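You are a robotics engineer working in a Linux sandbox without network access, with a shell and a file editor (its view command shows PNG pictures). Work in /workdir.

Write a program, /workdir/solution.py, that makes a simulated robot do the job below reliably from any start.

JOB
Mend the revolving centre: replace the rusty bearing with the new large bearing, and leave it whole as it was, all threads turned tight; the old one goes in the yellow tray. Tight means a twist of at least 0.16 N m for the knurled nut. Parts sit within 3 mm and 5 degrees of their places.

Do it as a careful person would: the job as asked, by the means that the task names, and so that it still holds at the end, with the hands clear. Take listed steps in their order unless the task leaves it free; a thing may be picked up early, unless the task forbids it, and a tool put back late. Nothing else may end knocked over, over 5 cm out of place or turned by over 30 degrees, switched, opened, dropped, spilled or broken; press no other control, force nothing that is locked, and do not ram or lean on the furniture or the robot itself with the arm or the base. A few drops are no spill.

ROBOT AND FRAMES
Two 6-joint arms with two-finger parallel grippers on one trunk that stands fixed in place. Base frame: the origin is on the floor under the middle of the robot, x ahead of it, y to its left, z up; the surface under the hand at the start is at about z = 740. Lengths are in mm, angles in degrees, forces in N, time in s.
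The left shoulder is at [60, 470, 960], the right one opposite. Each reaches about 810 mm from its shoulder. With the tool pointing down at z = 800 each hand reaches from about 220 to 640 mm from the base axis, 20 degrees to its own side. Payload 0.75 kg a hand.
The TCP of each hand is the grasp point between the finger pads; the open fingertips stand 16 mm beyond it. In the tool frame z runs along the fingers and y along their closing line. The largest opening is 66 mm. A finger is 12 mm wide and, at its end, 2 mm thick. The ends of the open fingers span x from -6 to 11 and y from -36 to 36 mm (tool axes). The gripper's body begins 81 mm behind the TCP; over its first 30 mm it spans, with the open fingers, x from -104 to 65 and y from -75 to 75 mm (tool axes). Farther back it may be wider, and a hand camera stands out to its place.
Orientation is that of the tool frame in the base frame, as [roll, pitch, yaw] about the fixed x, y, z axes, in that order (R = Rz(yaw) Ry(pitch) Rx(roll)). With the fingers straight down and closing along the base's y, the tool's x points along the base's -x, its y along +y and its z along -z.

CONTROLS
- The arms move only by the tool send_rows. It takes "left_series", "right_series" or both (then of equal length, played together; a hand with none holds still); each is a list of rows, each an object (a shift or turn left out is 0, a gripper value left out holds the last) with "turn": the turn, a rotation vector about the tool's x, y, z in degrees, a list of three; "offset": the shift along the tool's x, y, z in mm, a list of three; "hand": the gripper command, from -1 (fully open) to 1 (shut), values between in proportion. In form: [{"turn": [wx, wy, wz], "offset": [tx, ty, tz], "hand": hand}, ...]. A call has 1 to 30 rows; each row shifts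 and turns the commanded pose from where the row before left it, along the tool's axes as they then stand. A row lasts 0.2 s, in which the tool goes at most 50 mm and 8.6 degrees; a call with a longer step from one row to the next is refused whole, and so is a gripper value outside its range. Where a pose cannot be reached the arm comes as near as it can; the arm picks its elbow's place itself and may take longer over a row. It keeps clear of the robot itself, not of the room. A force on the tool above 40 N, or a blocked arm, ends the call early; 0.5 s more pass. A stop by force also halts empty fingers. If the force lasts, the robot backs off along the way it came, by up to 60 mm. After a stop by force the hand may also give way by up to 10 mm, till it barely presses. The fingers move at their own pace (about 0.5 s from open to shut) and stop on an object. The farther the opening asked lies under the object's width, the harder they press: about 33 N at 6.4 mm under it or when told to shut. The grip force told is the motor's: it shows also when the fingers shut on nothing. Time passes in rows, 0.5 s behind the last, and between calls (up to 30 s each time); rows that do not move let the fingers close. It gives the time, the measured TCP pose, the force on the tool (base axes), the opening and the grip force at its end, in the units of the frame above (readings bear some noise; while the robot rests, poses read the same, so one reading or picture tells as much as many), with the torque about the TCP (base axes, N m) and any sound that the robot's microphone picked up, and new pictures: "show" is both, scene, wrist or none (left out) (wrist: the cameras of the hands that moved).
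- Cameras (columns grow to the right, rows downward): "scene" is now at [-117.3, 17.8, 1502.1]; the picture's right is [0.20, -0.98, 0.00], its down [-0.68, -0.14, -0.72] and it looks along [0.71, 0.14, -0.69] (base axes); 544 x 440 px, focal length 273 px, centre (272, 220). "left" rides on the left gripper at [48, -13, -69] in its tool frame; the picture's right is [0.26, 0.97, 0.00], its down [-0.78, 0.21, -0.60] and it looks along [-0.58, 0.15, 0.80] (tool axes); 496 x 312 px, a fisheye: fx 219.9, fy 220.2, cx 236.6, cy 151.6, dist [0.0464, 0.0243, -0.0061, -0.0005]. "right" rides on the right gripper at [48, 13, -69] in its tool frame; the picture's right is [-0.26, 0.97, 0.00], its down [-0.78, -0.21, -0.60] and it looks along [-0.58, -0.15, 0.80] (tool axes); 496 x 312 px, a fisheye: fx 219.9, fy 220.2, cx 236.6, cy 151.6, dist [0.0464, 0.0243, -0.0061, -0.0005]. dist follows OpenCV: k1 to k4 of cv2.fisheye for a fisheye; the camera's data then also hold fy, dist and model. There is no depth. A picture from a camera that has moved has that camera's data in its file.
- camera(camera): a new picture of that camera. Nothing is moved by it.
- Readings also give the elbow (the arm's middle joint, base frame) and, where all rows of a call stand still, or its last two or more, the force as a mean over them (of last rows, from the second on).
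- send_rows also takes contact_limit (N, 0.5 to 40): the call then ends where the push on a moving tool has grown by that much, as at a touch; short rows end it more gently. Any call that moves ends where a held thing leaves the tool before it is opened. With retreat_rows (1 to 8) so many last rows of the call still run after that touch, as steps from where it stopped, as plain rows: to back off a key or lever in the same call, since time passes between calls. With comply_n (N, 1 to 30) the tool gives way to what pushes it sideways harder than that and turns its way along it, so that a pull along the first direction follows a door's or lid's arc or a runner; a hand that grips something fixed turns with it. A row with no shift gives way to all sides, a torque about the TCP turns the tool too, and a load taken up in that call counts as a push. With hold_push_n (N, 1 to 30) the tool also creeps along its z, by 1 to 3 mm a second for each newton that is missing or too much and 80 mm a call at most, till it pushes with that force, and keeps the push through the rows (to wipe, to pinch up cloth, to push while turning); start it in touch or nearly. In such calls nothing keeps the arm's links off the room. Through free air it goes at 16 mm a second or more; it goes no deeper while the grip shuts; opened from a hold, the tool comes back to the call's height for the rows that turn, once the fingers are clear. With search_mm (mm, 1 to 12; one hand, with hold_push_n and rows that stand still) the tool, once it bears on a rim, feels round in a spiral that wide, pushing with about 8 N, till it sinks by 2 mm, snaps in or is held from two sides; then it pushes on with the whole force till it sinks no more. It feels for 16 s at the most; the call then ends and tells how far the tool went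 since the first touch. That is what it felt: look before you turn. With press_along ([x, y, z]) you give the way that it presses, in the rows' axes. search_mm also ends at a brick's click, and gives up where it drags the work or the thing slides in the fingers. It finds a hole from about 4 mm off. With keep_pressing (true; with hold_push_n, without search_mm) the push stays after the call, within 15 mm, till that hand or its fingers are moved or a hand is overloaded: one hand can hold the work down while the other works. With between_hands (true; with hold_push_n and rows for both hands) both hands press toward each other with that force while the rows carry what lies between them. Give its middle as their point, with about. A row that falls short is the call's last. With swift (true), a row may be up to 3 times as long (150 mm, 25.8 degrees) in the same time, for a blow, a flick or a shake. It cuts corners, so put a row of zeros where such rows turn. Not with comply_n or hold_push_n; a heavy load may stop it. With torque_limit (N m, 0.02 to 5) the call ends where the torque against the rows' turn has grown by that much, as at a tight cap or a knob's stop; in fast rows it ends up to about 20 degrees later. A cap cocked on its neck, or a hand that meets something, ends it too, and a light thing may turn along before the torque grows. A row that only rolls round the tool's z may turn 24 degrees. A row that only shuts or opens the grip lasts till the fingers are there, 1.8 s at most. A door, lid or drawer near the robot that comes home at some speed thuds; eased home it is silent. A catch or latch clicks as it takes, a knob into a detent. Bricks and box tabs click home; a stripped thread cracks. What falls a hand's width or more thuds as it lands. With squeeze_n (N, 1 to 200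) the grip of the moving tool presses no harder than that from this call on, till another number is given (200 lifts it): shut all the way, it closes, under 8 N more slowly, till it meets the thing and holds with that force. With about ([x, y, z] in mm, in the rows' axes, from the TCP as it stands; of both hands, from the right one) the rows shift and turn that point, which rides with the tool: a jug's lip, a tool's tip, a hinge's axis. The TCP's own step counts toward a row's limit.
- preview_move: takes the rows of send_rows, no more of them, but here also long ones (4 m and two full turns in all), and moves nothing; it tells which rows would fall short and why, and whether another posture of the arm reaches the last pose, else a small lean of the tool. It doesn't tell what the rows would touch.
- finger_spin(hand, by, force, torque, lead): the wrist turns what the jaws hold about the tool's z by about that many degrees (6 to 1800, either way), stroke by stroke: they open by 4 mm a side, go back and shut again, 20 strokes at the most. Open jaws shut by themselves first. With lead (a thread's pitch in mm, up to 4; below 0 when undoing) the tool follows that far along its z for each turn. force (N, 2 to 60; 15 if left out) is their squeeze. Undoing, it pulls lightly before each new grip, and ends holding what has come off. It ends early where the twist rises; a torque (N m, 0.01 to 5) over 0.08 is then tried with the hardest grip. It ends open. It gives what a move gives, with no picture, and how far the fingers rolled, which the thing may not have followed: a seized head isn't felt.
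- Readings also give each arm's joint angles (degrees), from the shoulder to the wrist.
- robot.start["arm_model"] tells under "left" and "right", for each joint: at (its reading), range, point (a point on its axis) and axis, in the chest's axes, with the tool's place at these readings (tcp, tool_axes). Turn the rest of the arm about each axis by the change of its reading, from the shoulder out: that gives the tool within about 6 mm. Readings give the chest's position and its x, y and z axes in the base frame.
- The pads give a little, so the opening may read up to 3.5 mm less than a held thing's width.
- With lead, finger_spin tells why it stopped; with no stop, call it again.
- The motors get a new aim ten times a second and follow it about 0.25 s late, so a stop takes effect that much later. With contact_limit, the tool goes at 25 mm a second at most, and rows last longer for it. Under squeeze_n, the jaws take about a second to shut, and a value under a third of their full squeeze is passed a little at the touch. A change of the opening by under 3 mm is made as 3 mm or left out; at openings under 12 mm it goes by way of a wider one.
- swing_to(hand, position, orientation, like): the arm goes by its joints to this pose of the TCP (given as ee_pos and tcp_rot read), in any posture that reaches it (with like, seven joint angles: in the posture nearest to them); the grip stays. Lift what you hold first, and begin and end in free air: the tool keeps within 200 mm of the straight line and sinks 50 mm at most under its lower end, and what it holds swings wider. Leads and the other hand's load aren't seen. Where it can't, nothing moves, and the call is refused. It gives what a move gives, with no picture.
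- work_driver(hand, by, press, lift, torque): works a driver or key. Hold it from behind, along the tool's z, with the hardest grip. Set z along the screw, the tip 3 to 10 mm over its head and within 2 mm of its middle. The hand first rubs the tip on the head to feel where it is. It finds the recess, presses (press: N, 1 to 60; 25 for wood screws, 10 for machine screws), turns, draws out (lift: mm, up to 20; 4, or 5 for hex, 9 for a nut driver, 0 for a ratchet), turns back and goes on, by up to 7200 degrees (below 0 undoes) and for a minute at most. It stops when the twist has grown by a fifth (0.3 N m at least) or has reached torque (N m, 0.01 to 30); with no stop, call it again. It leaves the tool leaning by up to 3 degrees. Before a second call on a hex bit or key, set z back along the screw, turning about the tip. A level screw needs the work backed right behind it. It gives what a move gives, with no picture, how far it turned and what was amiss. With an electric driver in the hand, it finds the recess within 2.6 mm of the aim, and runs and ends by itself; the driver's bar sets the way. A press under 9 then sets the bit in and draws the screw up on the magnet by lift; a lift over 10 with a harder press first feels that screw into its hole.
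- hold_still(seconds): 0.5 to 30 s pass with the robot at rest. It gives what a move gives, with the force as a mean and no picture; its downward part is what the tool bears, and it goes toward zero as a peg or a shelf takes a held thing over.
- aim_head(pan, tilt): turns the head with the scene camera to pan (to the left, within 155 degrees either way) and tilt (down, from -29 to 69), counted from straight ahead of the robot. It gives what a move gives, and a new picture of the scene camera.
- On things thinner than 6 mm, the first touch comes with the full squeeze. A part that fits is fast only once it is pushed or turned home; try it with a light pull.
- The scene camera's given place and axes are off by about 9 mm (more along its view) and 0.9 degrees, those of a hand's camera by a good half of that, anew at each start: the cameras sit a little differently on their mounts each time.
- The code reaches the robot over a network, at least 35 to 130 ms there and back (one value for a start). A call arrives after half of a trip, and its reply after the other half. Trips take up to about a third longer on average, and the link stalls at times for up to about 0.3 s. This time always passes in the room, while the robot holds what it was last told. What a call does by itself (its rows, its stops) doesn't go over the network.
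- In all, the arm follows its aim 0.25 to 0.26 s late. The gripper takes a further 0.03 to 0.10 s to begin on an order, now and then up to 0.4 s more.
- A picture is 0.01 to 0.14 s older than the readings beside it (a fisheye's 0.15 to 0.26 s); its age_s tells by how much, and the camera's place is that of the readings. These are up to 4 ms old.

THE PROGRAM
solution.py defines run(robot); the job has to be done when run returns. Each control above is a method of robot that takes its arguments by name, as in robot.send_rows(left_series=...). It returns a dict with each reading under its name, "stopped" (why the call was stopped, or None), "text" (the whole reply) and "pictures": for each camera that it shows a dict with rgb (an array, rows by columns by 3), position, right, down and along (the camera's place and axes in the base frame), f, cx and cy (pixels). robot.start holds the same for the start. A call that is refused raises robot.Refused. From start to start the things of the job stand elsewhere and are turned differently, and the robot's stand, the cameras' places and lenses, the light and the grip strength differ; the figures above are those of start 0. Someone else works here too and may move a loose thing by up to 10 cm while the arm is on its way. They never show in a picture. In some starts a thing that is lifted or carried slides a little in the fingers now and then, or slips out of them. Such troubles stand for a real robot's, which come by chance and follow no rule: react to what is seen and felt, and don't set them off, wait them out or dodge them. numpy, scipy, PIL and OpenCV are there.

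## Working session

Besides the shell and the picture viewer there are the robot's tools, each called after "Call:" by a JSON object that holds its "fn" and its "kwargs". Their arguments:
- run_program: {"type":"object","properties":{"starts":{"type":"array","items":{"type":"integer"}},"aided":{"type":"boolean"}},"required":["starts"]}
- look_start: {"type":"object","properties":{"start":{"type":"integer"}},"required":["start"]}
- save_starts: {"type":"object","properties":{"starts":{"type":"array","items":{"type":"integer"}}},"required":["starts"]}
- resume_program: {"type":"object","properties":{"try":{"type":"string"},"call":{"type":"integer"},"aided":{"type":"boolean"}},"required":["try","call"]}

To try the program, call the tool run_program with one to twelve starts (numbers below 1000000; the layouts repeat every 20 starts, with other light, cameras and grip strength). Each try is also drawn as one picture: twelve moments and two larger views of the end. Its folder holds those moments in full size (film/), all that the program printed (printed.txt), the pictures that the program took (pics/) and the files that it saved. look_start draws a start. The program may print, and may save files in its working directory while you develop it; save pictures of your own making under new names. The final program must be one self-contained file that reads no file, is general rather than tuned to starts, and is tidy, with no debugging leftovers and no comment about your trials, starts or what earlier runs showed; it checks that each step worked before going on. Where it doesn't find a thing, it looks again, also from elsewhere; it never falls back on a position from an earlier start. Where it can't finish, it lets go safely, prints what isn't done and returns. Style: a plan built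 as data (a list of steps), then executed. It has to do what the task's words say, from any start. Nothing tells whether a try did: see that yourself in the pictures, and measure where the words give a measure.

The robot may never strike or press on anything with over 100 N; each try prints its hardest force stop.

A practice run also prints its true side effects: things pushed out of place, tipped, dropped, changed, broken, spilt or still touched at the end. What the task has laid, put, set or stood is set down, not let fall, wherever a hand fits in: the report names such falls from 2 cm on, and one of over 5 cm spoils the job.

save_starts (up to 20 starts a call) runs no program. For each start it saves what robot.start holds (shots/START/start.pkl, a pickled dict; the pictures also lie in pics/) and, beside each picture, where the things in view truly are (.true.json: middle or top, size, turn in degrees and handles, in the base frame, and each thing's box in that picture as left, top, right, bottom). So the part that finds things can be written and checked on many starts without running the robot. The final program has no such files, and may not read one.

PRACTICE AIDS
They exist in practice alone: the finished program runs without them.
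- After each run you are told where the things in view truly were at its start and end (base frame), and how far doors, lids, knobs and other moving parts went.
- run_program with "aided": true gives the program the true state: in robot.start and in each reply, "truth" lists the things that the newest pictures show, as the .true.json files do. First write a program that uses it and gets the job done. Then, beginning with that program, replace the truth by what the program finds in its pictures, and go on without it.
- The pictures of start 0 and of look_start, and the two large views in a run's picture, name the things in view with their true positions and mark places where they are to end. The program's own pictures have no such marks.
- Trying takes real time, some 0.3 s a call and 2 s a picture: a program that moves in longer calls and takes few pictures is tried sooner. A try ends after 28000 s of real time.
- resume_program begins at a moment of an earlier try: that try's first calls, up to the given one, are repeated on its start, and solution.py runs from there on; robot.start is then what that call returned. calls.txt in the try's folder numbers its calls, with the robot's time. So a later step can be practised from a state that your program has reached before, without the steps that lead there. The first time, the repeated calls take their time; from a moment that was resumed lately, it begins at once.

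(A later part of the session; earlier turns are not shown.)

```bash
cd /workdir; cat dev/job.py
```

```text
# ---------------------------------------------------------------- the job

AXIS = np.zeros(2)
OVER_SPINDLE = 178.0
HELD_SPREAD = spread_of(1.5, 0.4, 2.0, 0.7, 5.0, 0.01)
MOST_LEAN = 50
SWERVES = np.array(sorted(range(-150, 151, 5), key=abs))
STROKE = 240
ATTEMPTS = 8

# Twists as the wrist reads them, with about 0.1 N m of its own friction: a tight nut, and one that is at its stop.
TIGHT, AT_STOP = 0.31, 0.44

# Ways in which a fallen part may rest: the headings to try, and how loosely they hold.
ON_END = [0], spread_of(3, 3, 0.5, 0.5, 0.5, 0.01)
LYING = range(0, 360, 30), spread_of(0.6, 4, 4, 9, 1, 0.01)
PROPPED = range(0, 360, 60), spread_of(3, 3, 3, 9, 9, 0.01)


def grip_on(part, lean=0.0):
    """The part's frame in the tool's when it is well held."""
    rise = np.sin(np.radians(lean))
    if lean < MOST_LEAN:
        height, pad = max(part.tips + 4, 5 + 7 * rise), [(1.2 if part is NUT else 1.8) + 4 * rise, 0, 12]
    else:
        height, pad = np.clip(part.waist, 9.5 * (lean == MOST_LEAN), part.height - 9 * (lean > 120)), [3.5, 0, 11]
    return pose(pad) @ inverse(pose(height * UP, hand_axes(0, lean)))


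def least_tilt(lean):
    """How a hand with that lean against a part's axis sets it down: standing, on its side or on its head."""
    return 90 * int(np.ceil((lean - MOST_LEAN) / 90))


def laid(part, lean):
    return part.resting(least_tilt(lean))


def span_for(part):
    return min(66.0, 2 * part.radius + 14)


def round_about(count):
    """A small shift off the axis, another one each time."""
    return turn([0, 0, 137 * count])[:2, 0] * (0.9 + 0.2 * count)


class Job:
    def __init__(self, robot):
        self.robot = robot
        self.arms = [Arm(robot, side, pose(TABLE_HEIGHT * UP)) for side in ("left", "right")]
        self.glances = itertools.cycle([(0, 50), (14, 46), (-14, 54), (0, 40)])
        self.swerves = itertools.cycle([0, 20, -20])
        self.worker = self.busy = self.bench = self.lost = None
        self.searched, self.failed_grips = [], []

    # seeing

    def view(self, arm, target, distance, swerve=0.0, ahead=15.0):
        """A free pose from which the hand's camera sees a point from about that far, clear of the fingers."""
        way = np.array([-np.sin(np.radians(ahead)), 0, np.cos(np.radians(ahead))])
        for farther in range(0, 200, 15):
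            for lean, aside in itertools.product((0, 18, -18), (0, 30, -30)):
                axes = hand_axes(arm.outward(target) + swerve + aside, lean)
                sight = arm.mount[:3, 3] * [1, 0, 1] + (distance + farther) * way
                goal = arm.lean_in(pose(target - axes @ sight, axes), target)
                if self.bench.clears(apply(goal, self.points(arm)), 18, 22) and arm.at_ease(goal, arm.opening, 8):
                    return goal
        raise Trouble("there is no room for a look")

    def points(self, arm):
        points = hand_points(arm, arm.opening)
        if arm.held:
            rims = np.vstack([circle(radius, height, 8) for radius, height in arm.held.shape.profile])
            return np.vstack([points, apply(arm.hold, rims[:, :3])])
        return points

    def screens(self, arm):
        screens = [arm.finger_screen()]
        if arm.held:
            screens.append((arm.held.outline, inverse(arm.camera_in_tool()) @ arm.hold))
        return screens

    def column(self, arm, but=None):
        """The spindle and the parts on it, as screens."""
        camera = inverse(arm.camera())
        return [(SPINDLE, camera)] + [(part.outline, camera @ pose(foot * UP))
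                                      for part, foot in self.bench.stack.items() if part is not but]

    def overlook(self):
        return Picture(self.robot.camera(camera="scene")["pictures"]["scene"])

    def look(self, arm):
        picture = arm.picture()
        arm.drift()
        shot(arm, picture)  #D
        return picture

    def see_stand(self, arm, picture):
        bodies = [(Plate(), self.bench.plate), (SPINDLE, pose())]
        whole = NUT in self.bench.stack and not arm.calibrated
        bodies += [(part.shape if whole and part in (CONE, NUT) else part.outline, pose(foot * UP))
                   for part, foot in self.bench.stack.items()]
        return arm.learn(lambda state: inverse(arm.camera(state)), picture, bodies, self.screens(arm), 0.45)

    def see_held(self, arm, picture):
        """Measures how the part sits in the fingers, and returns whether it is still held well."""
        part, camera = arm.held, inverse(arm.camera_in_tool())
        fit = Fit(picture, [(part.shape, pose())], [arm.finger_screen()] + self.column(arm))
        found = fit.solve(camera @ arm.hold, HELD_SPREAD, 4)
        if found.share < 0.55:
            found = max(found, fit.solve(camera @ arm.hold, 9 * HELD_SPREAD, 8), key=lambda other: other.share)
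        FITS.append((fit, found))  #D
        say('    held %.2f' % found.share, found.step, 'truth', truth(arm.held, self.bench), 'est', (arm.camera() @ found.frame)[:3, 3], 'hold', (inverse(camera) @ found.frame)[:3, 3] - grip_on(part, arm.lean)[:3, 3])  #D
        if found.share < 0.38:
            return False
        arm.hold[:3, 3] = (inverse(camera) @ found.frame)[:3, 3]
        aside, _, out = arm.hold[:3, 3] - grip_on(part, arm.lean)[:3, 3]
        return np.hypot(*found.step[3:5]) < 6 and -4 < aside < 4.5 and -5 < out < 4

    def see_on_spindle(self, arm, picture, part):
        """The height at which the part sits on the spindle, or None if it is not seen there."""
        camera, screens = inverse(arm.camera()), self.screens(arm) + self.column(arm, part)
        fit = Fit(picture, [(part.shape, pose())], screens)
        found = max((fit.solve(camera @ pose(height * UP), spread_of(0.7, 0.7, 2, 1, 1, 0.01))
                     for height in np.arange(part.seat, SPINDLE_TOP + 2, 4)),
                    key=lambda found: found.share * (found.weight > 15))
        foot = (arm.camera() @ found.frame)[:3, 3]
        view = PlanView(picture, arm.camera(), foot, 90, foot[2] + part.height, 1.0, screens[:2])
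        FITS.append((fit, found))  #D
        say('    on spindle', part.name, '%.2f %.2f' % (found.share, view.middle_misfit(part.top)), foot, truth(part, self.bench))  #D
        return foot[2] if found.share > 0.45 and view.middle_misfit(part.top) < 0.55 else None

    def calibrate(self, arm):
        """Learns the arm's errors from views of the stand and of its own fingers."""
        seen = 0
        for swerve, distance, opening in ((0, 290, 66), (45, 225, 45), (-30, 225, 56), (20, 330, 66), (-50, 260, 45)):
            arm.open_to(opening)
            self.travel(arm, self.view(arm, 50 * UP, distance, swerve, 22))
            picture = self.look(arm)
            arm.learn(lambda state: inverse(arm.camera_in_tool(state)), picture,
                      [(Fingers(arm.opening), pose())], (), 0.5)
            seen += self.see_stand(arm, picture)
            if seen == 3:
                break
        else:
            raise Trouble("the stand could not be measured")
        say('  calibrated', arm.side, arm.state)  #D
        arm.calibrated = True
        if arm is self.worker:
            self.bench.plate = level_frame(AXIS, 0, arm.unturn_stand()) @ self.bench.plate
            self.bench.trunk = arm.base[0, 3] + TRUNK_FRONT

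    def misfits(self, arm, picture, part, middle, half):
        """A plan view round a place, and how unlike the standing part each of its cells is."""
        view = PlanView(picture, arm.camera(), middle, half, part.height, 1.0, self.screens(arm))
        misfit = view.rings(part.paint) + (self.bench.heights(view.grid, 0, self.bench.places) > 0)
        if part is RUSTY:
            misfit = np.where(self.bench.in_tray(view.grid, -part.radius), view.rings(part.top), misfit)
        return view, misfit

    def doubt(self, arm, picture, part, misfit, place):
        """How doubtful it is that the part stands at about that place, and its foot there."""
        if misfit > 0.45:
            return 1.0, None
        fit = Fit(picture, [(part.shape, pose())], self.screens(arm))
        rise = 0.4 if arm is self.worker else 2.5
        standing = level_frame(place, TRAY_FLOOR * self.bench.in_tray(place, 0))
        found = fit.solve(inverse(arm.camera()) @ standing, spread_of(2, 2, rise, 0.4, 0.4, 0.01), 3)
        FITS.append((fit, found))  #D
        say('    scan', part.name, '%.2f %.2f' % (misfit, found.share), (arm.camera() @ found.frame)[:3, 3], truth(part, self.bench))  #D
        return misfit - 0.3 * found.share if found.share > part.crisp else 1.0, (arm.camera() @ found.frame)[:3, 3]

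    def scan(self, arm, picture):
        """Notes where the loose parts in a picture stand now, and returns their feet."""
        sightings, seen = [], {}
        for part, last in self.bench.places.items():
            view, misfit = self.misfits(arm, picture, part, last, 135)
            near = view.within(25, last)
            for cells, most in ((misfit + ~near, 0.23), (misfit + near, 0.14)):
                doubt, foot = self.doubt(arm, picture, part, *view.best(cells))
                if doubt < most:
                    sightings.append((doubt, part, foot))
        eye = arm.camera()[:3, 3]
        for _, part, foot in sorted(sightings, key=lambda sighting: sighting[0]):
            top = foot + part.height * UP
            if part not in seen and not any(other.outline.hides(np.array([top - spot]), eye - spot, 2)[0]
                                            for other, spot in seen.items()):
                seen[part] = foot
        self.bench.places.update({part: foot[:2] for part, foot in seen.items()})
        return seen

    def blob(self, arm, picture, part, place):
        """Where near a place the part seems to lie anyhow, or None."""
        view = PlanView(picture, arm.camera(), place, 100, 0.8 * part.height, 1.0, self.screens(arm))
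        misfit = np.minimum(view.rings(part.paint), view.rings(part.patch) + 0.1)
        misfit, place = view.best(misfit + ~view.within(35, place) + (self.bench.heights(view.grid, 0, [part]) > 15))
        say('    blob', part.name, '%.2f' % misfit, place)  #D
        return place if misfit < 0.5 else None

    def see_anyhow(self, arm, picture, part, place, foot):
        """The frame of a part that may have fallen anyhow at a place, or None.

        foot is where the part seems to stand on the table, if it does.
        """
        camera, centre = inverse(arm.camera()), pose(part.height / 2 * UP)
        fit = Fit(picture, [(part.shape, inverse(centre))], self.screens(arm) + self.column(arm))
        standing, least = None, part.crisp + 0.03
        if foot is not None:
            standing = pose(foot)
            least = max(least, fit.refine(camera @ standing @ centre, 0.01 * np.eye(6), np.zeros(6), [2])[3] + 0.07)
        if least > 0.8:
            return standing
        ground = self.bench.heights(place, 0, [part])
        crowded = self.bench.heights(place, part.radius + 4, [part]) > 0
        rests = [(0, ON_END)] + [(180, ON_END)] * (not part.reversible) + [(tilt, LYING) for tilt in part.lying]
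        if crowded:
            rests, least = rests + [(20, PROPPED), (45, PROPPED)], max(least, part.crisp + 0.17)
        found = max((fit.solve(camera @ level_frame(place, ground, heading) @ part.resting(tilt) @ centre, spread, 3)
                     for tilt, (headings, spread) in rests for heading in headings),
                    key=lambda found: found.share * (found.weight > 20))
        frame = arm.camera() @ found.frame @ inverse(centre)
        FITS.append((fit, found))  #D
        say('    anyhow', part.name, '%.2f least %.2f' % (found.share, least), (frame @ centre)[:3, 3] - centre[:3, 3], 't%.0f' % tilt_of(frame), truth(part, self.bench))  #D
        if found.share < least or (foot is not None and tilt_of(frame) < 10 and frame[2, 3] < foot[2] + 6):
            return standing
        return frame

    def see_again(self, arm, part, frame):
        """The part's frame as it is measured from just over it."""
        picture, camera = self.look(arm), inverse(arm.camera())
        fit = Fit(picture, [(part.shape, pose())], self.screens(arm) + self.column(arm))
        spread = spread_of(2, 2, 0.4 + tilt_of(frame) / 5 + (180 - tilt_of(arm.where)) / 20, 1, 1, 0.01)
        found = fit.solve(camera @ frame, np.minimum(spread, 9), 3)
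        FITS.append((fit, found))  #D
        say('    again', part.name, '%.2f' % found.share, found.step, (arm.camera() @ found.frame @ pose(part.height / 2 * UP))[:3, 3] - part.height / 2 * UP, truth(part, self.bench))  #D
        if found.share < 0.8 * part.crisp:
            self.scan(arm, picture)
            raise Trouble(f"the {part.name} is no longer where it was")
        return pose((arm.camera() @ found.frame)[:3, 3], frame[:3, :3])

    def inspect(self, arm, part, place, fallen):
        """Looks at a place from close by, and returns the part's frame if it stands there, or lies fallen."""
        for near in (15, 20, 40):
            self.travel(arm, self.view(arm, np.r_[place, part.height], 140, next(self.swerves)))
            picture = self.look(arm)
            foot = self.scan(arm, picture).get(part)
            spot = foot[:2] if foot is not None else self.blob(arm, picture, part, place) if fallen else None
            if spot is None:
                break
            if np.linalg.norm(spot - place) < near + 10 * (foot is not None):
                return self.see_anyhow(arm, picture, part, spot, foot)
            place = spot
        return None

    def suspects(self, part, last):
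        """Places where a lost part may lie: where the head sees something new, and where it cannot see.

        The likeliest and least searched come first.
        """
        def rank(suspect):
            place, doubt = suspect
            visits = sum(np.linalg.norm(place - other) < 25 for other in self.searched)
            return doubt + np.linalg.norm(place - last) / 150 + 1.5 * visits

        self.withdraw()
        hidden = [(turn([0, 0, angle])[:2, 0] * off, 0.5) for off in (70, 130) for angle in (0, 45, -45)]
        suspects = sorted([*self.bench.changes(self.overlook(), part), (last, 0.0), *hidden], key=rank)
        return [place for place, _ in suspects if self.bench.heights(place, 0, self.bench.places) < 30][:16]

    def search(self, arm, part):
        """The part's frame: looks where it was last seen, then wherever else it may be."""
        last = self.bench.places[part]
        frame = self.inspect(self.use(arm), part, last, False)
        for place in self.suspects(part, last) if frame is None else ():
            say('    search', part.name, place, truth(part, self.bench))  #D
            self.searched.append(place)
            self.bench.places[part] = place
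            nearest = min(self.arms, key=lambda other: other.distance(place) - 150 * (other is arm))
            frame = self.inspect(self.use(nearest), part, place, True)
            if frame is not None:
< truncated lines 284-569 >
...12 and attempt < 3:
                self.bench.block(strays.mean(0))
                continue
            heading = self.heading_for(carrier, part, place)
            if heading is not None and self.bench.heights(place, part.radius + 25) == 0:
                return self.set_down(arm, place, 0, heading)
        raise Trouble(f"there is no free spot for the {part.name}")

    def tray_heading(self, carrier, part):
        return self.heading_for(carrier, part, self.bench.tray[:2, 3], ["tray"])

    def stuck_in_tray(self, part):
        """Whether the part has fallen into the tray, where no hand gets at it to set it down anew."""
        places = self.bench.places
        if part not in places or not self.bench.in_tray(places[part], 0):
            return False
        self.find_tray(self.busy)
        frame = self.search(self.busy, part)
        return self.bench.in_tray(places[part], -10) and self.way_to_fallen(part, frame) is None

    def lay_in_tray(self, arm, heading):
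        part = arm.held
        self.set_down(arm, self.bench.tray[:2, 3], TRAY_FLOOR, heading)
        place = self.bench.places[part]
        picture = self.find_tray(arm)
        view = PlanView(picture, arm.camera(), place, 200, TRAY_FLOOR + part.height, 1.0, self.screens(arm))
        misfit, _ = view.best(view.rings(part.top) + ~self.bench.in_tray(view.grid, -15))
        say('  in tray %.2f' % misfit, _, truth(part, self.bench))  #D
        if misfit > 0.55:
            raise Trouble(f"the {part.name} is not seen in the tray")
        del self.bench.places[part]

    # on the spindle

    def at_axis(self, height, swerve=0.0, place=AXIS):
        """The working hand's pose that puts the held part on the spindle's axis."""
        return self.holding(self.worker, place, height, self.worker.outward(AXIS) + swerve)

    def check_spindle(self, part, swerve=0.0):
        """Looks down the spindle, notes how high the part sits on it, and returns whether it is seen there."""
        arm = self.use(self.worker)
        self.travel(arm, pose(OVER_SPINDLE * UP, hand_axes(arm.outward(AXIS) + swerve)))
        picture = self.look(arm)
        if not self.see_stand(arm, picture):
            arm.calibrated = False
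            raise Trouble("the stand is not where it was")
        height = self.see_on_spindle(arm, picture, part)
        if height is not None:
            self.bench.stack[part] = part.seat if height < part.seat + 2.5 else height
            self.bench.places.pop(part, None)
        return height is not None

    def straddle(self, part, swerve=0.0):
        """Brings the open fingers round a part on the spindle, and returns the part's frame."""
        arm = self.use(self.worker)
        arm.open_to(span_for(part))
        self.check_spindle(part, swerve)
        frame = level_frame(AXIS, self.bench.stack[part], arm.outward(AXIS) + swerve)
        goal = frame @ inverse(grip_on(part))
        self.go_to(arm, shifted(goal, 6 * UP), 8)
        arm.settle(goal)
        return frame

    def twist(self, start, end, place=AXIS):
        """Slides the held part from one height to another while turning it to and fro."""
        arm = self.worker
        arm.follow([self.at_axis(start + (end - start) * row / 12, 20 * (abs((row - 3) % 12 - 6) - 3), place)
                    for row in range(1, 13)], swift=True)
        say('    twist %.1f->%.1f' % (start, end), np.round(place, 1), self.foot(arm), arm.force.round(0), arm.opening)  #D
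        self.check_grip(arm)
        return self.foot(arm)[2]

    def work_up(self):
        """Twists the held part up and off the spindle."""
        arm = self.worker
        aim = height = self.foot(arm)[2]
        for _ in range(20):
            if height > arm.held.entry - 1:
                return self.go_to(arm, self.at_axis(SPINDLE_TOP + 15), 4)
            start, aim = aim, height + 14
            height = self.twist(start, aim)
        raise Trouble(f"the {arm.held.name} is stuck on the spindle")

    def line_up(self):
        """Brings the held part onto the spindle's axis, just over its first close fit."""
        arm = self.worker
        part = arm.held
        self.travel(arm, self.at_axis(SPINDLE_TOP + 18))
        picture = self.look(arm)
        if not self.see_held(arm, picture):
            raise Trouble(f"the {part.name} has shifted in the fingers")
        self.see_stand(arm, picture)
        arm.settle(self.at_axis(SPINDLE_TOP + 4), 1.0, 3.0)
        if part.entry < SPINDLE_TOP:
            self.go_to(arm, self.at_axis(part.entry), 3, shake=1.0)
        arm.settle(self.at_axis(part.entry), 0.6, 2.0)

    def work_down(self, press):
        """Twists the held part down the spindle, feeling round where it meets a shoulder.

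        With press it is twisted onto its seat, else it is only lowered the last bit.
        """
        arm = self.worker
        part = arm.held
        lowest = part.seat + (-9 if press else 7)
        aim = height = self.foot(arm)[2]
        stalls = 0
        while height > part.seat + (14 if not press else 2 if stalls else -0.3):
            guided = height < part.entry - 9
            if stalls == (3 if guided and part not in BEARINGS else 9):
                raise Trouble(f"the {part.name} does not go down")
            start, aim = aim, max(height - (10 if guided else 6) - min(stalls, 3), lowest)
            before, height = height, self.twist(start, aim, AXIS if guided or stalls < 2 else round_about(stalls))
            stalls = stalls + 1 if before - height < 0.7 else 0
        if not press:
            self.go_to(arm, self.at_axis(part.seat + 2), 2)
            say('    sunk', self.foot(arm), arm.force.round(0), arm.opening)  #D

    # the nut

    def grip_nut(self, swerve):
        """Rolls the open hand to one side, takes the nut there, and returns the height of its foot."""
        arm = self.worker
        for _ in range(3):
            if arm.held:
                self.release(arm)
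            frame = level_frame(AXIS, self.bench.stack[NUT], arm.outward(AXIS) + swerve)
            goal = frame @ inverse(grip_on(NUT))
            arm.roll((arm.posture(goal)[5] - arm.aim[5]) * arm.roll_sign)
            off = apply(goal, arm.pivot) - apply(arm.where, arm.pivot)
            if np.hypot(*off[:2]) > 1.5 or abs(off[2]) > 1.8:
                arm.settle(goal)
            self.grasp(arm, NUT, frame)
            if self.see_held(arm, self.look(arm)):
                return self.foot(arm)[2]
        raise Trouble("the nut sits badly in the fingers")

    def turn_nut(self, angle, pace=24.0, **options):
        """Turns the held nut clockwise, and returns whether the turn was stopped."""
        arm = self.worker
        stopped = arm.roll(angle, pace, **options)["stopped"]
        say('    turn %.0f' % angle, self.foot(arm), arm.opening, arm.force.round(0), 'M', arm.moment[2], 'j6 %.1f' % arm.joints[5], bool(stopped))  #D
        self.check_grip(arm)
        return bool(stopped)

    def nut_lifts(self):
        """Pulls a little harder each time, till the held nut follows or is felt to be fast."""
        arm = self.worker
        start = arm.where
        for rise in (4, 7, 10, 13):
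            self.go_to(arm, shifted(start, rise * UP), 3)
            say('    pull', self.foot(arm), arm.force.round(0))  #D
            if self.foot(arm)[2] > THREAD_START + 2.5:
                return True
            if arm.force[2] < -7:
                break
        return False

    def unscrew(self):
        arm = self.worker
        self.straddle(NUT, -STROKE / 2)
        for _ in range(18):
            height = self.grip_nut(-STROKE / 2)
            self.turn_nut(-STROKE)
            if height > THREAD_START - 2.5 and self.nut_lifts():
                return self.go_to(arm, shifted(arm.where, (SPINDLE_TOP + 15 - self.foot(arm)[2]) * UP), 4)
        raise Trouble("the nut does not come off")

    def start_nut(self):
        """Lowers the held nut over the spindle's end onto the start of the thread."""
        arm = self.worker
        for attempt in range(8):
            place = round_about(attempt) if attempt else AXIS
            if attempt:
                arm.settle(self.at_axis(NUT.entry, place=place), 0.6, 2.0)
            self.go_to(arm, self.at_axis(THREAD_START - 3, place=place), 1.2, shake=1.0)
            say('    start', self.foot(arm), arm.force.round(0), arm.opening)  #D
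            if self.foot(arm)[2] < THREAD_START + 2.5:
                return
        raise Trouble("the nut does not go onto the spindle")

    def tighten(self):
        """Turns the nut on in small steps, and returns whether it has become tight within this stroke."""
        arm = self.worker
        twists = []
        while arm.joints[5] * arm.roll_sign < STROKE / 2 + 30:
            self.turn_nut(4, 4)
            twists.append(abs(arm.moment[2]))
            if twists[-1] > AT_STOP or sum(twist > TIGHT for twist in twists) == 4:
                return True
        return False

    def screw_down(self):
        arm = self.worker
        for _ in range(18):
            height = self.grip_nut(STROKE / 2)
            self.go_to(arm, shifted(arm.where, -(4 if height > THREAD_START - 2 else 1) * UP), 2)
            if self.turn_nut(STROKE, 24 if height > NUT.seat + 2.5 else 8, torque_limit=0.15) and self.tighten():
                return
        raise Trouble("the nut does not get tight")

    # steps

    def survey(self):
        for arm in self.arms:
            self.rest(arm)
        pan, tilt = next(self.glances)
        self.robot.aim_head(pan=pan, tilt=tilt)
        self.bench = Bench(self.overlook())
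        for arm in self.arms:
            arm.expect(self.bench.frame)
        self.choose_worker()
        if self.arms[1].distance(AXIS) < self.worker.distance(AXIS) + 30:
            self.use(self.arms[1])
            self.choose_worker()

    def take_off(self, part):
        if part is NUT:
            return self.unscrew()
        self.grasp(self.worker, part, self.straddle(part))
        say('  grasp', part.name, self.worker.opening, self.worker.hold[:3, 3])  #D
        self.work_up()

    def remove(self, part):
        if part in self.bench.stack:
            self.take_off(part)
            self.park()

    def discard(self, part):
        if part in self.bench.stack:
            arm, _ = next(self.carriers(part, self.bench.tray[:2, 3], ["tray"]), self.upright)
            self.find_tray(self.use(arm))
            self.take_off(part)
        elif self.stuck_in_tray(part):
            print(f"the {part.name} has slipped into the tray and stays where it fell")
            del self.bench.places[part]
            return
        for _ in range(4):
            if not self.busy.held and not self.take(part, lambda way: self.tray_heading(way, part) is not None):
                self.fetch(part)
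            arm = self.busy
            carrier = arm, arm.lean
            if (self.tray_heading(carrier, part) is not None
                    and len(self.strays(arm, self.bench.tray[:2, 3], TRAY_FLOOR, PlanView.yellow)) > 40):
                self.find_tray(arm)
            heading = self.tray_heading(carrier, part)
            if heading is not None:
                return self.lay_in_tray(arm, heading)
            onward = (way for way in self.carriers(part, self.bench.tray[:2, 3], ["tray"])
                      if self.spot_for(part, carrier, way) is not None)
            self.park(next(onward, carrier))
        raise Trouble("the tray is out of reach")

    def mount(self, part):
        arm, stack = self.worker, self.bench.stack
        if part not in stack:
            self.fetch(part)
            self.line_up()
            self.work_down(press=part in BEARINGS)
            self.release(arm)
        if self.check_spindle(part) and stack[part] == part.seat:
            return
        self.grasp(arm, part, self.straddle(part))
        self.work_down(press=True)
        self.release(arm)
        self.check_spindle(part)
        if stack[part] > part.seat + 4:
            raise Trouble(f"the {part.name} is not home")

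    def fasten(self):
        if NUT in self.bench.stack:
            self.straddle(NUT, STROKE / 2)
        else:
            self.fetch(NUT)
            self.line_up()
            self.start_nut()
        self.screw_down()
        self.release(self.worker)
        self.check_spindle(NUT)
        if self.bench.stack[NUT] > NUT.seat + 2.5:
            raise Trouble("the nut is not home")

    def withdraw(self):
        if self.busy:
            self.rest(self.busy)

    def recover(self):
        """Empties the hand safely, and finds out where a lost part has got to."""
        arm = self.busy
        if arm is None:
            return
        self.check_grip(arm)
        if arm.held and self.on_spindle(arm):
            if self.foot(arm)[2] < (THREAD_START + 2.5 if arm.held is NUT else arm.held.entry - 12):
                self.release(arm)
            else:
                self.work_up()
        if arm.held:
            return self.park()
        arm.ease()
        arm.open_to(arm.span)
        part, self.lost = self.lost, None
        if part and not (np.linalg.norm(self.bench.places[part]) < 40 and self.check_spindle(part)):
            self.find(self.busy, part)


PLAN = [
    ("find the centre, the new bearing and the tray", Job.survey),
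    ("unscrew the knurled nut", Job.remove, NUT),
    ("take off the flanged collar", Job.remove, COLLAR),
    ("take off the cone head", Job.remove, CONE),
    ("take off the small bearing", Job.remove, SMALL),
    ("take off the brass spacer", Job.remove, SPACER),
    ("put the rusty bearing in the tray", Job.discard, RUSTY),
    ("fit the new large bearing", Job.mount, LARGE),
    ("put back the brass spacer", Job.mount, SPACER),
    ("put back the small bearing", Job.mount, SMALL),
    ("put back the cone head", Job.mount, CONE),
    ("put back the flanged collar", Job.mount, COLLAR),
    ("screw the knurled nut tight", Job.fasten),
]


def worked(job, action, *things):
    try:
        action(job, *things)
        return True
    except (Trouble, job.robot.Refused, np.linalg.LinAlgError) as trouble:
        print(f"{action.__name__}: {trouble}")
        say('TROUBLE', action.__name__, trouble)  #D
        return False


def carry_out(job, action, *things):
    """Tries a step till it has worked, and leaves the hands empty after each try that has not."""
    for _ in range(ATTEMPTS):
        if worked(job, action, *things):
            return True
        for _ in range(3):
            if worked(job, Job.recover):
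                break
    return False


def run(robot):
    job = Job(robot)
    for number, (title, *step) in enumerate(PLAN):
        if checkpoint(job, number, title): continue  #D
        if not carry_out(job, *step):
            print("not done:", "; ".join(title for title, *_ in PLAN[number:]))
            break
    carry_out(job, Job.withdraw)
    say('END t%.0f' % robot.clock)  #D
```

```bash
cd /workdir; sed -n 284,570p dev/job.py
```

```text
                break
        if frame is None:
            self.bench.places[part] = last
            raise Trouble(f"the {part.name} is not to be found")
        self.bench.places[part] = apply(frame, part.height / 2 * UP)[:2]
        return frame

    def find(self, arm, part):
        """The foot of a part on the table, which is stood up there first if it has fallen awkwardly."""
        for _ in range(5):
            frame = self.search(arm, part)
            if tilt_of(frame) < 6 and frame[2, 3] < 5 and not self.bench.in_tray(frame[:2, 3], 0):
                return frame[:3, 3]
            way = self.way_to_fallen(part, frame)
            if way is None:
                raise Trouble(f"no hand gets at the fallen {part.name}")
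            self.pick(*way)
            self.park()
        raise Trouble(f"the {part.name} does not stand up")

    def strays(self, arm, place, level, ground):
        """Looks at the place for the held part from low down, and returns the cells that are not bare ground."""
        radius = arm.held.radius
        self.travel(arm, self.view(arm, np.r_[place, level], 120 + 2.5 * radius, ahead=6))
        picture = self.look(arm)
        self.scan(arm, picture)
        view = PlanView(picture, arm.camera(), place, 140, level, 2.0, self.screens(arm))
        near = view.within(radius + 20, place) & (cv2.erode(view.seen.astype(np.uint8), np.ones((9, 9))) > 0)
        say('    strays', (near & ~ground(view)).sum(), near.sum())  #D
        return view.grid[near & ~ground(view)]

    def find_tray(self, arm):
        """Notes where the tray is now, and returns the picture that shows it."""
        for swerve, distance in ((0, 330), (40, 400), (-40, 400)):
            self.travel(arm, self.view(arm, self.bench.tray[:3, 3], distance, swerve, 10))
            picture = self.look(arm)
            tray = PlanView(picture, arm.camera(), self.bench.tray[:2, 3], 200, 20, 2, self.screens(arm)).tray()
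            say('  tray', None if tray is None else tray[:2, 3], self.bench.tray[:2, 3])  #D
            if tray is not None:
                self.bench.tray = tray
                return picture
        raise Trouble("the tray is not to be found")

    # moving about

    def rest(self, arm):
        side = 1 if arm.side == "left" else -1
        goal = inverse(arm.stand) @ pose([310, 430 * side, 1040], hand_axes(0))
        if arm is self.busy:
            self.travel(arm, goal)
        else:
            arm.swing(goal)

    def use(self, arm):
        """Lets the other arm withdraw, and makes this one ready."""
        if self.busy not in (None, arm):
            self.rest(self.busy)
        self.busy = arm
        if not arm.calibrated:
            self.calibrate(arm)
        return arm

    def travel(self, arm, goal):
        """Up, across over whatever stands between, and down to the goal."""
        points, start = self.points(arm), arm.where
        far = np.linalg.norm(goal[:2, 3] - start[:2, 3]) > 40
        for level in range(55 if far else 0, 300, 6):
            first, last = (arm.lean_in(shifted(end, max(0, level - apply(end, points)[:, 2].min()) * UP))
                           for end in (start, goal))
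            if self.bench.clears(np.array([apply(frame, points) for frame in arm.arc(first, last, 12)]), 14, 22):
                break
        else:
            raise Trouble("there is no clear way")
        if not arm.aim_known:
            self.go(arm, arm.line(start, first, 10))
            arm.swing(first)
            start = first
        up, down = (arm.line(a, b, pace) if np.linalg.norm(gap(a, b)[:3]) > 2 else []
                    for a, b, pace in ((start, first, 14), (last, goal, 15)))
        self.go(arm, up + arm.arc(first, last, 25) + down)

    def go(self, arm, poses, **options):
        stopped = not arm.follow(poses, **options)
        self.check_grip(arm)
        if stopped:
            raise Trouble(f"the arm was stopped: {arm.reply['stopped']}")

    def go_to(self, arm, goal, pace, **options):
        self.go(arm, arm.line(arm.where, goal, pace), **options)

    # holding

    def grips(self, arm, part):
        return -5 < arm.opening - 2 * part.radius < 2.5

    def check_grip(self, arm):
        part = arm.held
        if part and not self.grips(arm, part):
            say('    GRIP', part.name, arm.opening, self.foot(arm))  #D
            self.bench.places[part] = self.foot(arm)[:2]
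            self.lost, arm.held = part, None
            raise Trouble(f"the {part.name} has left the fingers")

    def grasp(self, arm, part, frame, lean=0):
        arm.shut()
        if not self.grips(arm, part):
            say('    MISS', part.name, arm.opening, truth(part, self.bench))  #D
            raise Trouble(f"the fingers missed the {part.name}")
        arm.held, arm.hold, arm.lean = part, inverse(arm.where) @ frame, lean
        arm.hold[1, 3] = 0.0
        self.bench.places.pop(part, None)
        self.bench.stack.pop(part, None)

    def release(self, arm):
        part, foot = arm.held, self.foot(arm)
        if self.on_spindle(arm):
            self.bench.stack[part] = max(foot[2], part.seat)
        else:
            self.bench.places[part] = apply(arm.where @ arm.hold, part.height / 2 * UP)[:2]
        arm.held = None
        arm.ease()
        arm.open_to(span_for(part))

    def foot(self, arm):
        return apply(arm.where, arm.hold[:3, 3])

    def on_spindle(self, arm):
        foot = self.foot(arm)
        return np.linalg.norm(foot[:2]) < 15 and foot[2] < SPINDLE_TOP + 3

    def holding(self, arm, place, height, heading):
        """The tool's pose that puts the held part's foot there."""
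        return level_frame(place, height, heading) @ laid(arm.held, arm.lean) @ inverse(arm.hold)

    # choosing arms and spots; a carrier is an arm with the lean of its hand

    @property
    def upright(self):
        return self.worker, 0

    def choose_worker(self):
        """Makes the arm that is nearer to the spindle the working one."""
        self.arms.sort(key=lambda arm: arm.distance(AXIS))
        self.worker = self.arms[0]
        self.use(self.worker)

    def fits(self, arm, part, goal, margin, skip=()):
        """Whether the hand, open round the part, clears the table and all else at a pose that is easy to reach."""
        hand = hand_points(arm, span_for(part))
        points = apply(goal, hand)
        fresh = all(np.abs(gap(goal, failed)).max() > 15 for failed in self.failed_grips)
        return (fresh and np.all(points[:, 2] > np.where(hand[:, 2] < -30, 14, -1))
                and self.bench.clears(points, margin, margin / 2, (part, *skip))
                and arm.at_ease(goal, span_for(part), margin))

    def heading_for(self, carrier, part, place, skip=(), least=6):
        """A heading with which the carrier takes or leaves the part at that place, or None.

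        A part that is not left standing has to lie so that it can be turned further up from there.
        """
        arm, lean = carrier
        onward = least_tilt(lean) + MOST_LEAN - 90 if lean > MOST_LEAN else lean
        hands = [laid(part, lean) @ inverse(grip_on(part, each)) for each in {lean, onward}]
        goals = {heading: [level_frame(place, 0, heading) @ hand for hand in hands]
                 for heading in arm.outward(place) + SWERVES}
        headings = [heading for heading in goals if all(arm.reaches(goal, least / 3) for goal in goals[heading])]
        for margin, heading in itertools.product(range(15, least - 1, -3), headings):
            if all(self.fits(arm, part, goal, margin, skip) for goal in goals[heading]):
                return heading
        return None

    def carriers(self, part, place, skip=()):
        """The carriers that serve for the part at that place, the handiest first."""
        ways = [(self.upright, 6)] + [((arm, lean), least) for least, most in ((12, 33), (6, 45))
                                      for lean in range(0, most + 1, 3) for arm in self.arms]
        return (carrier for carrier, least in ways if self.heading_for(carrier, part, place, skip, least) is not None)

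    def hinders(self, part, place):
        """Whether the part, standing there, would be in the way of taking up another."""
        places = self.bench.places
        others = {other: spot for other, spot in places.items() if other is not part}
        near = [other for other, spot in others.items() if np.linalg.norm(spot - place) < 190]
        handiest = []
        for layout in (others, {**others, part: place}):
            self.bench.places = layout
            handiest.append([next(self.carriers(other, others[other]), None) for other in near])
        self.bench.places = places
        return handiest[0] != handiest[1]

    def spot_for(self, part, *carriers):
        """A free spot that suits the carriers, and the upright working hand if the part is to be fitted, or None."""
        kept = part is not RUSTY
        carriers += (self.upright,) * kept
        for place in self.bench.free_places(part, *(arm.shoulder for arm in self.arms)):
            if (all(260 < arm.distance(place) < 565 + 3 * lean for arm, lean in carriers)
                    and all(self.heading_for(carrier, part, place, (), 15) is not None for carrier in carriers)
                    and not (kept and self.hinders(part, place))):
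                return place
        return None

    # on the table

    def pick(self, carrier, part, frame):
        """Brings the open hand over the part, checks where it is, takes it and lifts it."""
        arm, lean = carrier
        hand = inverse(grip_on(part, lean))
        self.use(arm).open_to(span_for(part))
        self.travel(arm, shifted(frame @ hand, (part.height + 8) * UP))
        frame = self.see_again(arm, part, frame)
        self.failed_grips.append(frame @ hand)
        self.go_to(arm, shifted(frame @ hand, 7 * UP), 6)
        arm.settle(frame @ hand, 1.0, 1.0)
        self.grasp(arm, part, frame, lean)
        self.searched, self.failed_grips = [], []
        say('  picked', part.name, arm.side, 'lean', lean, 'op', arm.opening, arm.hold[:3, 3])  #D
        self.go_to(arm, shifted(frame @ hand, 25 * UP), 6)

    def way_to_fallen(self, part, frame):
        """How to pick a part that rests anyhow so that it can be turned up as far as may be, or None."""
        frames = [frame] + [frame @ part.resting(180)] * part.reversible
        frames = [each @ level_frame(AXIS, 0, np.degrees(np.arctan2(each[2, 1], each[2, 0])) + spin)
                  for each in frames for spin in range(0, 360, 10)]
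        frames.sort(key=lambda each: abs(each[2, 1]))
        for leans in (range(0, 51, 10), (90, 80, 100, 70, 110, 60, 120, 140, 130), (180, 165, 150)):
            for margin, lean, arm in itertools.product((10, 5, 1.5), leans, self.arms):
                hand = inverse(grip_on(part, lean))
                each = next((each for each in frames
                             if arm.reaches(each @ hand, 2) and self.fits(arm, part, each @ hand, margin)), None)
                if each is not None and self.spot_for(part, (arm, lean)) is not None:
                    return (arm, lean), part, each
        return None

    def take(self, part, suits):
        """Picks the part up with the handiest carrier that suits, and returns that carrier, or None."""
        def suitable():
            return filter(suits, self.carriers(part, self.bench.places[part]))

        looked = []
        for _ in self.arms:
            arm = next((arm for arm, _ in suitable() if arm not in looked), None if looked else self.busy)
            if arm is None:
                break
            foot = self.find(arm, part)
            looked.append(arm)
            carrier = next((carrier for carrier in suitable() if carrier[0] is arm), None)
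            if carrier:
                self.pick(carrier, part, level_frame(foot, foot[2], self.heading_for(carrier, part, foot[:2])))
                return carrier
        return None

    def fetch(self, part):
        """Takes a part from the table, upright in the working hand, if need be by way of a better spot."""
        for _ in range(3):
            carrier = self.take(part, lambda way: way == self.upright or self.spot_for(part, way) is not None)
            if carrier == self.upright:
                return
            if carrier:
                self.park()
        raise Trouble(f"no hand gets at the {part.name}")

    def set_down(self, arm, place, level, heading):
        part = arm.held
        self.travel(arm, self.holding(arm, place, level + 20, heading))
        self.see_held(arm, self.look(arm))
        for depth in (4, 8):
            self.go_to(arm, self.holding(arm, place, level - depth, heading), 3)
            height = self.foot(arm)[2] - level - laid(part, arm.lean)[2, 3]
            if height > 3 - depth and not 2 < height < 6:
                break
        say('  down', part.name, self.foot(arm), level, depth, arm.force.round(0))  #D
        if height > 6:
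            self.bench.block(place)
            raise Trouble(f"something is in the way of the {part.name}")
        self.release(arm)
        self.go_to(arm, shifted(arm.where, (part.height + 10) * UP), 7)

    def park(self, *onward):
        """Stands the held part on a free spot, from which the onward carriers can take it."""
        arm = self.busy
        part, carrier = arm.held, (arm, arm.lean)
        for attempt in range(5):
            place = self.spot_for(part, carrier, *onward)
            if place is None:
                break
            strays = self.strays(arm, place, 0, PlanView.wooden)
            if len(strays) > 12 and attempt < 3:
                self.bench.block(strays.mean(0))
```

```bash
cd /workdir; cat dev/dbg.py; cat dev/sum.sh; cat dev/build.sh
```

```text
# ---- DEBUG
import pickle,os,copy,traceback,time
np.set_printoptions(precision=1,suppress=True,linewidth=170)
FITS=[];_last=[];_R=[None]
ALL={p.name:p for p in (RUSTY,LARGE,SMALL,SPACER,CONE,COLLAR,NUT)}
class Logged:
    def __init__(s,robot):
        s._r=robot;s.start=robot.start;s.Refused=robot.Refused;s.log=[];s.shots=[];s.n=0;s.truth={};s.marks={};s.resume=None;s.clock=0;s.C=None
        if robot.start['clock']>0.5:
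            name,step=open('/workdir/dev/resume.txt').read().split()
            d=pickle.load(open('/workdir/runs/%s/log.pkl'%name,'rb'));s.start=d['start'];s.resume=(int(step),d['marks'][int(step)]);s.n=s.resume[1]['n'];s.marks={k:v for k,v in d['marks'].items() if k<int(step)}
        for t in s.start.get('truth') or []:
            if t['name'] in ('knurled nut','cone head'): s.C=t['centre']
        if s.resume: s.C=s.resume[1]['C']
    def __getattr__(s,name):
        def g(**k):
            hit=name=='send_rows' and fault(k)
            r=getattr(s._r,name)(**k);s.n+=1
            if hit: r['stopped']='injected slip'
            s.clock=r.get('clock',s.clock)
            if r.get('pictures'):
                s.truth={t['name']:t for t in r.get('truth') or []}
                if s.C is None and 'knurled nut' in s.truth: s.C=s.truth['knurled nut']['centre']
            if 'sound' in r.get('text','').lower() or 'heard' in r.get('text','').lower(): say('    SOUND',[l for l in r['text'].split('\n') if 'sound' in l.lower() or 'heard' in l.lower()])
            s.log.append((s.n,name,k,{a:b for a,b in r.items() if a!='text'}));return r
        return g
    def save(s): pickle.dump(dict(log=s.log,shots=s.shots,start=s.start,marks=s.marks,C=s.C),open('log.pkl','wb'))
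_job=[None];_rng=[None]
RATE=float(open('/workdir/dev/faults.txt').read()) if os.path.exists('/workdir/dev/faults.txt') else 0
def fault(k):
    job=_job[0];arm=job and job.busy
    if not RATE or not arm or not arm.held: return False
    if _rng[0] is None: _rng[0]=np.random.default_rng(int(abs(1000*sum(job.robot.start['left_ee_pos']+job.robot.start['left_joint angles'])+job.robot.start['pictures']['left']['rgb'].sum())))
    rows=k.get(arm.side+'_series') or []
    if len(rows)<3 or 'torque_limit' in k or not any(any(r.get('offset',[0])) for r in rows): return False
    low=job.on_spindle(arm) and job.foot(arm)[2]<arm.held.entry-6
    for i in range(len(rows)):
        if _rng[0].random()<(0.1 if low else 1)/RATE:
            rows=[dict(r) for r in rows[:i+3]];rows[i]['hand']=float(np.clip(1-(arm.opening+7)/33.3,-1,1))
            k[arm.side+'_series']=rows+[{},{},{'hand':1.0},{},{}][:30-len(rows)] if len(rows)<=25 else rows[:i+1][-25:]+[{},{},{'hand':1.0},{},{}]
            if len(rows)>25: k[arm.side+'_series']=rows[:24]+[{'hand':rows[i]['hand']},{},{},{'hand':1.0},{},{}]
            say('    INJECT',arm.held.name,i,len(rows));return True
    return False
def truth(part,bench):
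    R=_R[0];t=R.truth.get(part.name)
    return None if t is None or R.C is None else '%s t%d'%(np.array(t['centre'])-[R.C[0],R.C[1],740+part.height/2],t['tilt'])
def overlay(pic,fits,text=''):
    im=cv2.resize(pic.rgb,None,fx=2,fy=2,interpolation=cv2.INTER_CUBIC)
    for fit,found in fits:
        e=fit.visible(found.frame)
        if len(e)==0: continue
        uv,_=fit.pixels(found.frame,e);t,n,w=fit.match(found.frame,e,2);ok=(np.abs(((t-uv)*n).sum(1))<1)&(w>0)
        for p,o in zip(uv,ok): cv2.circle(im,(int((p[0]*2+.5)*16),int((p[1]*2+.5)*16)),14,(0,255,0) if o else (255,0,0),-1,cv2.LINE_AA,4)
        text+=' %.2f/%d'%(found.share,found.weight)
    cv2.putText(im,text,(250,18),0,.55,(255,255,255),3);cv2.putText(im,text,(250,18),0,.55,(0,0,0),1)
    return im
def flush():
    if _last:
        n,p=_last.pop();cv2.imwrite('v%03d.jpg'%n,overlay(p,FITS,str(n))[:,:,::-1])
        _R[0].shots[-1]['shares']=[(type(f.bodies[0][0]).__name__,g.share,g.weight,g.step) for f,g in FITS]
    FITS.clear()
def shot(arm,picture):
    flush();R=_R[0]
    R.shots.append(dict(n=R.n,side=arm.side,cam=arm.camera(),tool=arm.where,opening=arm.opening,held=arm.held and arm.held.name,hold=copy.copy(arm.hold),truth=R.truth))
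    _last.append((len(R.shots),picture));say('   v%d call %d t%.0f'%(len(R.shots),R.n,R.clock))
_log=open('log.txt','w')
def say(*a): print(*a,file=_log,flush=True)
def _pack(v):
    if isinstance(v,Part): return ('PART',v.name)
    if isinstance(v,dict): return {_pack(k):_pack(x) for k,x in v.items()}
    if isinstance(v,(list,set)): return type(v)(_pack(x) for x in v)
    return copy.deepcopy(v)
def _unpack(v):
    if isinstance(v,tuple) and len(v)==2 and isinstance(v[0],str) and v[0]=='PART': return ALL[v[1]]
    if isinstance(v,dict): return {_unpack(k):_unpack(x) for k,x in v.items()}
    if isinstance(v,(list,set)): return type(v)(_unpack(x) for x in v)
    return v
def checkpoint(job,number,title):
    R=_R[0];_job[0]=job
    if R.resume:
        step,m=R.resume
        if number<step: return True
        if number==step:
            job.bench=Bench.__new__(Bench);job.bench.__dict__.update(_unpack(m['bench']))
            by={a.side:a for a in job.arms}
            for d in m['arms']: by[d['side']].__dict__.update(_unpack(d))
            job.arms=[by[d['side']] for d in m['arms']];job.worker=job.arms[0];job.busy=by[m['busy']]
    if number:
        R.marks[number]=dict(n=R.n,C=R.C,bench=_pack(job.bench.__dict__),busy=job.busy.side,arms=[_pack({k:v for k,v in a.__dict__.items() if k not in ('robot','reply')}) for a in job.arms])
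    say('STEP',number,title,'call',R.n,'t%.0f'%R.clock,'cpu%.0f'%time.process_time(),job.busy.sag if job.busy else '')
    return False
def knock(job,part,tilt):
    global least_tilt
    arm=job.worker;keep=least_tilt
    frame=job.search(arm,part)
    for lean,t in ((50,90),(140,180))[:tilt//90]:
        fr=[frame@level_frame(AXIS,0,np.degrees(np.arctan2(frame[2,1],frame[2,0]))+s) for s in range(0,360,10)];fr.sort(key=lambda e:abs(e[2,1]))
        hand=inverse(grip_on(part,lean));least_tilt=lambda l:t if l==lean else keep(l)
        try:
            each=next(e for m in (10,5,2) for e in fr if arm.reaches(e@hand,2) and job.fits(arm,part,e@hand,m))
            job.pick((arm,lean),part,each);r=job.release;got=[]
            job.release=lambda a:(got.append(a.where@a.hold),r(a))
            def hf(carrier,p,place,skip=(),least=6):
                if carrier[1]!=50 or tilt!=180: return Job.heading_for(job,carrier,p,place,skip,least)
                return next((h for h in arm.outward(place)+SWERVES if all(arm.reaches(g,5) and job.fits(arm,p,g,12) for g in [level_frame(place,0,h)@p.resting(90)@inverse(grip_on(p,l)) for l in (50,140)])),None)
            job.heading_for=hf;job.park();del job.release,job.heading_for
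        except StopIteration: say('KNOCK impossible',part.name,t);return
        finally: least_tilt=keep
        frame=shifted(got[0],(part.resting(t)[2,3]-got[0][2,3])*UP);say('KNOCKED',part.name,t)
def stand(job,part):
    job.find(job.worker,part);say('STOOD',part.name,truth(part,job.bench))
def twist_test(job):
    arm=job.worker
    def steps(tag,n,d,top=9):
        out=[]
        for _ in range(n):
            arm.roll(d,abs(d));out.append('%.1f:%.2f'%(arm.joints[5]*arm.roll_sign,arm.moment[2]))
            if abs(arm.moment[2])>top: break
        say(tag,arm.opening,' '.join(out))
    job.straddle(NUT,60)
    steps('free+',5,3);steps('free-',5,-3)
    job.grip_nut(60)
    steps('held+',30,2,0.62)
    steps('held-',8,-0.5)
    steps('held+',8,0.5,0.7)
    steps('held-',50,-2)
    steps('held+',40,3,0.4)
    job.release(arm);job.check_spindle(NUT)
def drop_once(job):
    rng=np.random.default_rng(int(abs(1000*sum(job.robot.start['left_ee_pos']+job.robot.start['left_joint angles'])+job.robot.start['pictures']['left']['rgb'].sum())))
    def lay(arm,heading):
        del job.lay_in_tray
        job.travel(arm,job.holding(arm,job.bench.tray[:2,3]+rng.uniform(-15,15,2),rng.uniform(55,110),heading))
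        say('    INJECT drop',job.foot(arm));arm.open_to(50);arm.shut();job.check_grip(arm)
    job.lay_in_tray=lay
_run=run
if os.path.exists('/workdir/dev/plan.txt'): PLAN=eval(open('/workdir/dev/plan.txt').read())
def run(robot):
    _R[0]=R=Logged(robot)
    try: _run(R)
    except Exception:
        say(traceback.format_exc());print(traceback.format_exc()[-400:])
    finally: flush();R.save()
#!/bin/bash
# sum.sh RUN : one line per start + troubles
for d in /workdir/runs/$1_*; do echo "${d##*_} $(grep '^END' $d/log.txt) inj$(grep -c INJECT $d/log.txt) $(grep -h 'TROUBLE\|Traceback' $d/log.txt | cut -c9-70 | head -${2:-6} | tr '\n' '|')"; done
#!/bin/bash
# build.sh dev | final
cd /workdir
if [ "$1" = final ]; then cat dev/core.py dev/bench.py dev/job.py | grep -v '#D$' > solution.py
else cat dev/core.py dev/bench.py dev/job.py dev/dbg.py > solution.py; fi
python3 -m py_compile solution.py; python3 -m pyflakes solution.py 2>/dev/null | head
```

```bash
cd /workdir; echo '[PLAN[0],("drop",drop_once)]+PLAN[1:7]' > dev/plan.txt; bash dev/build.sh dev
```

```text
(no output)
```

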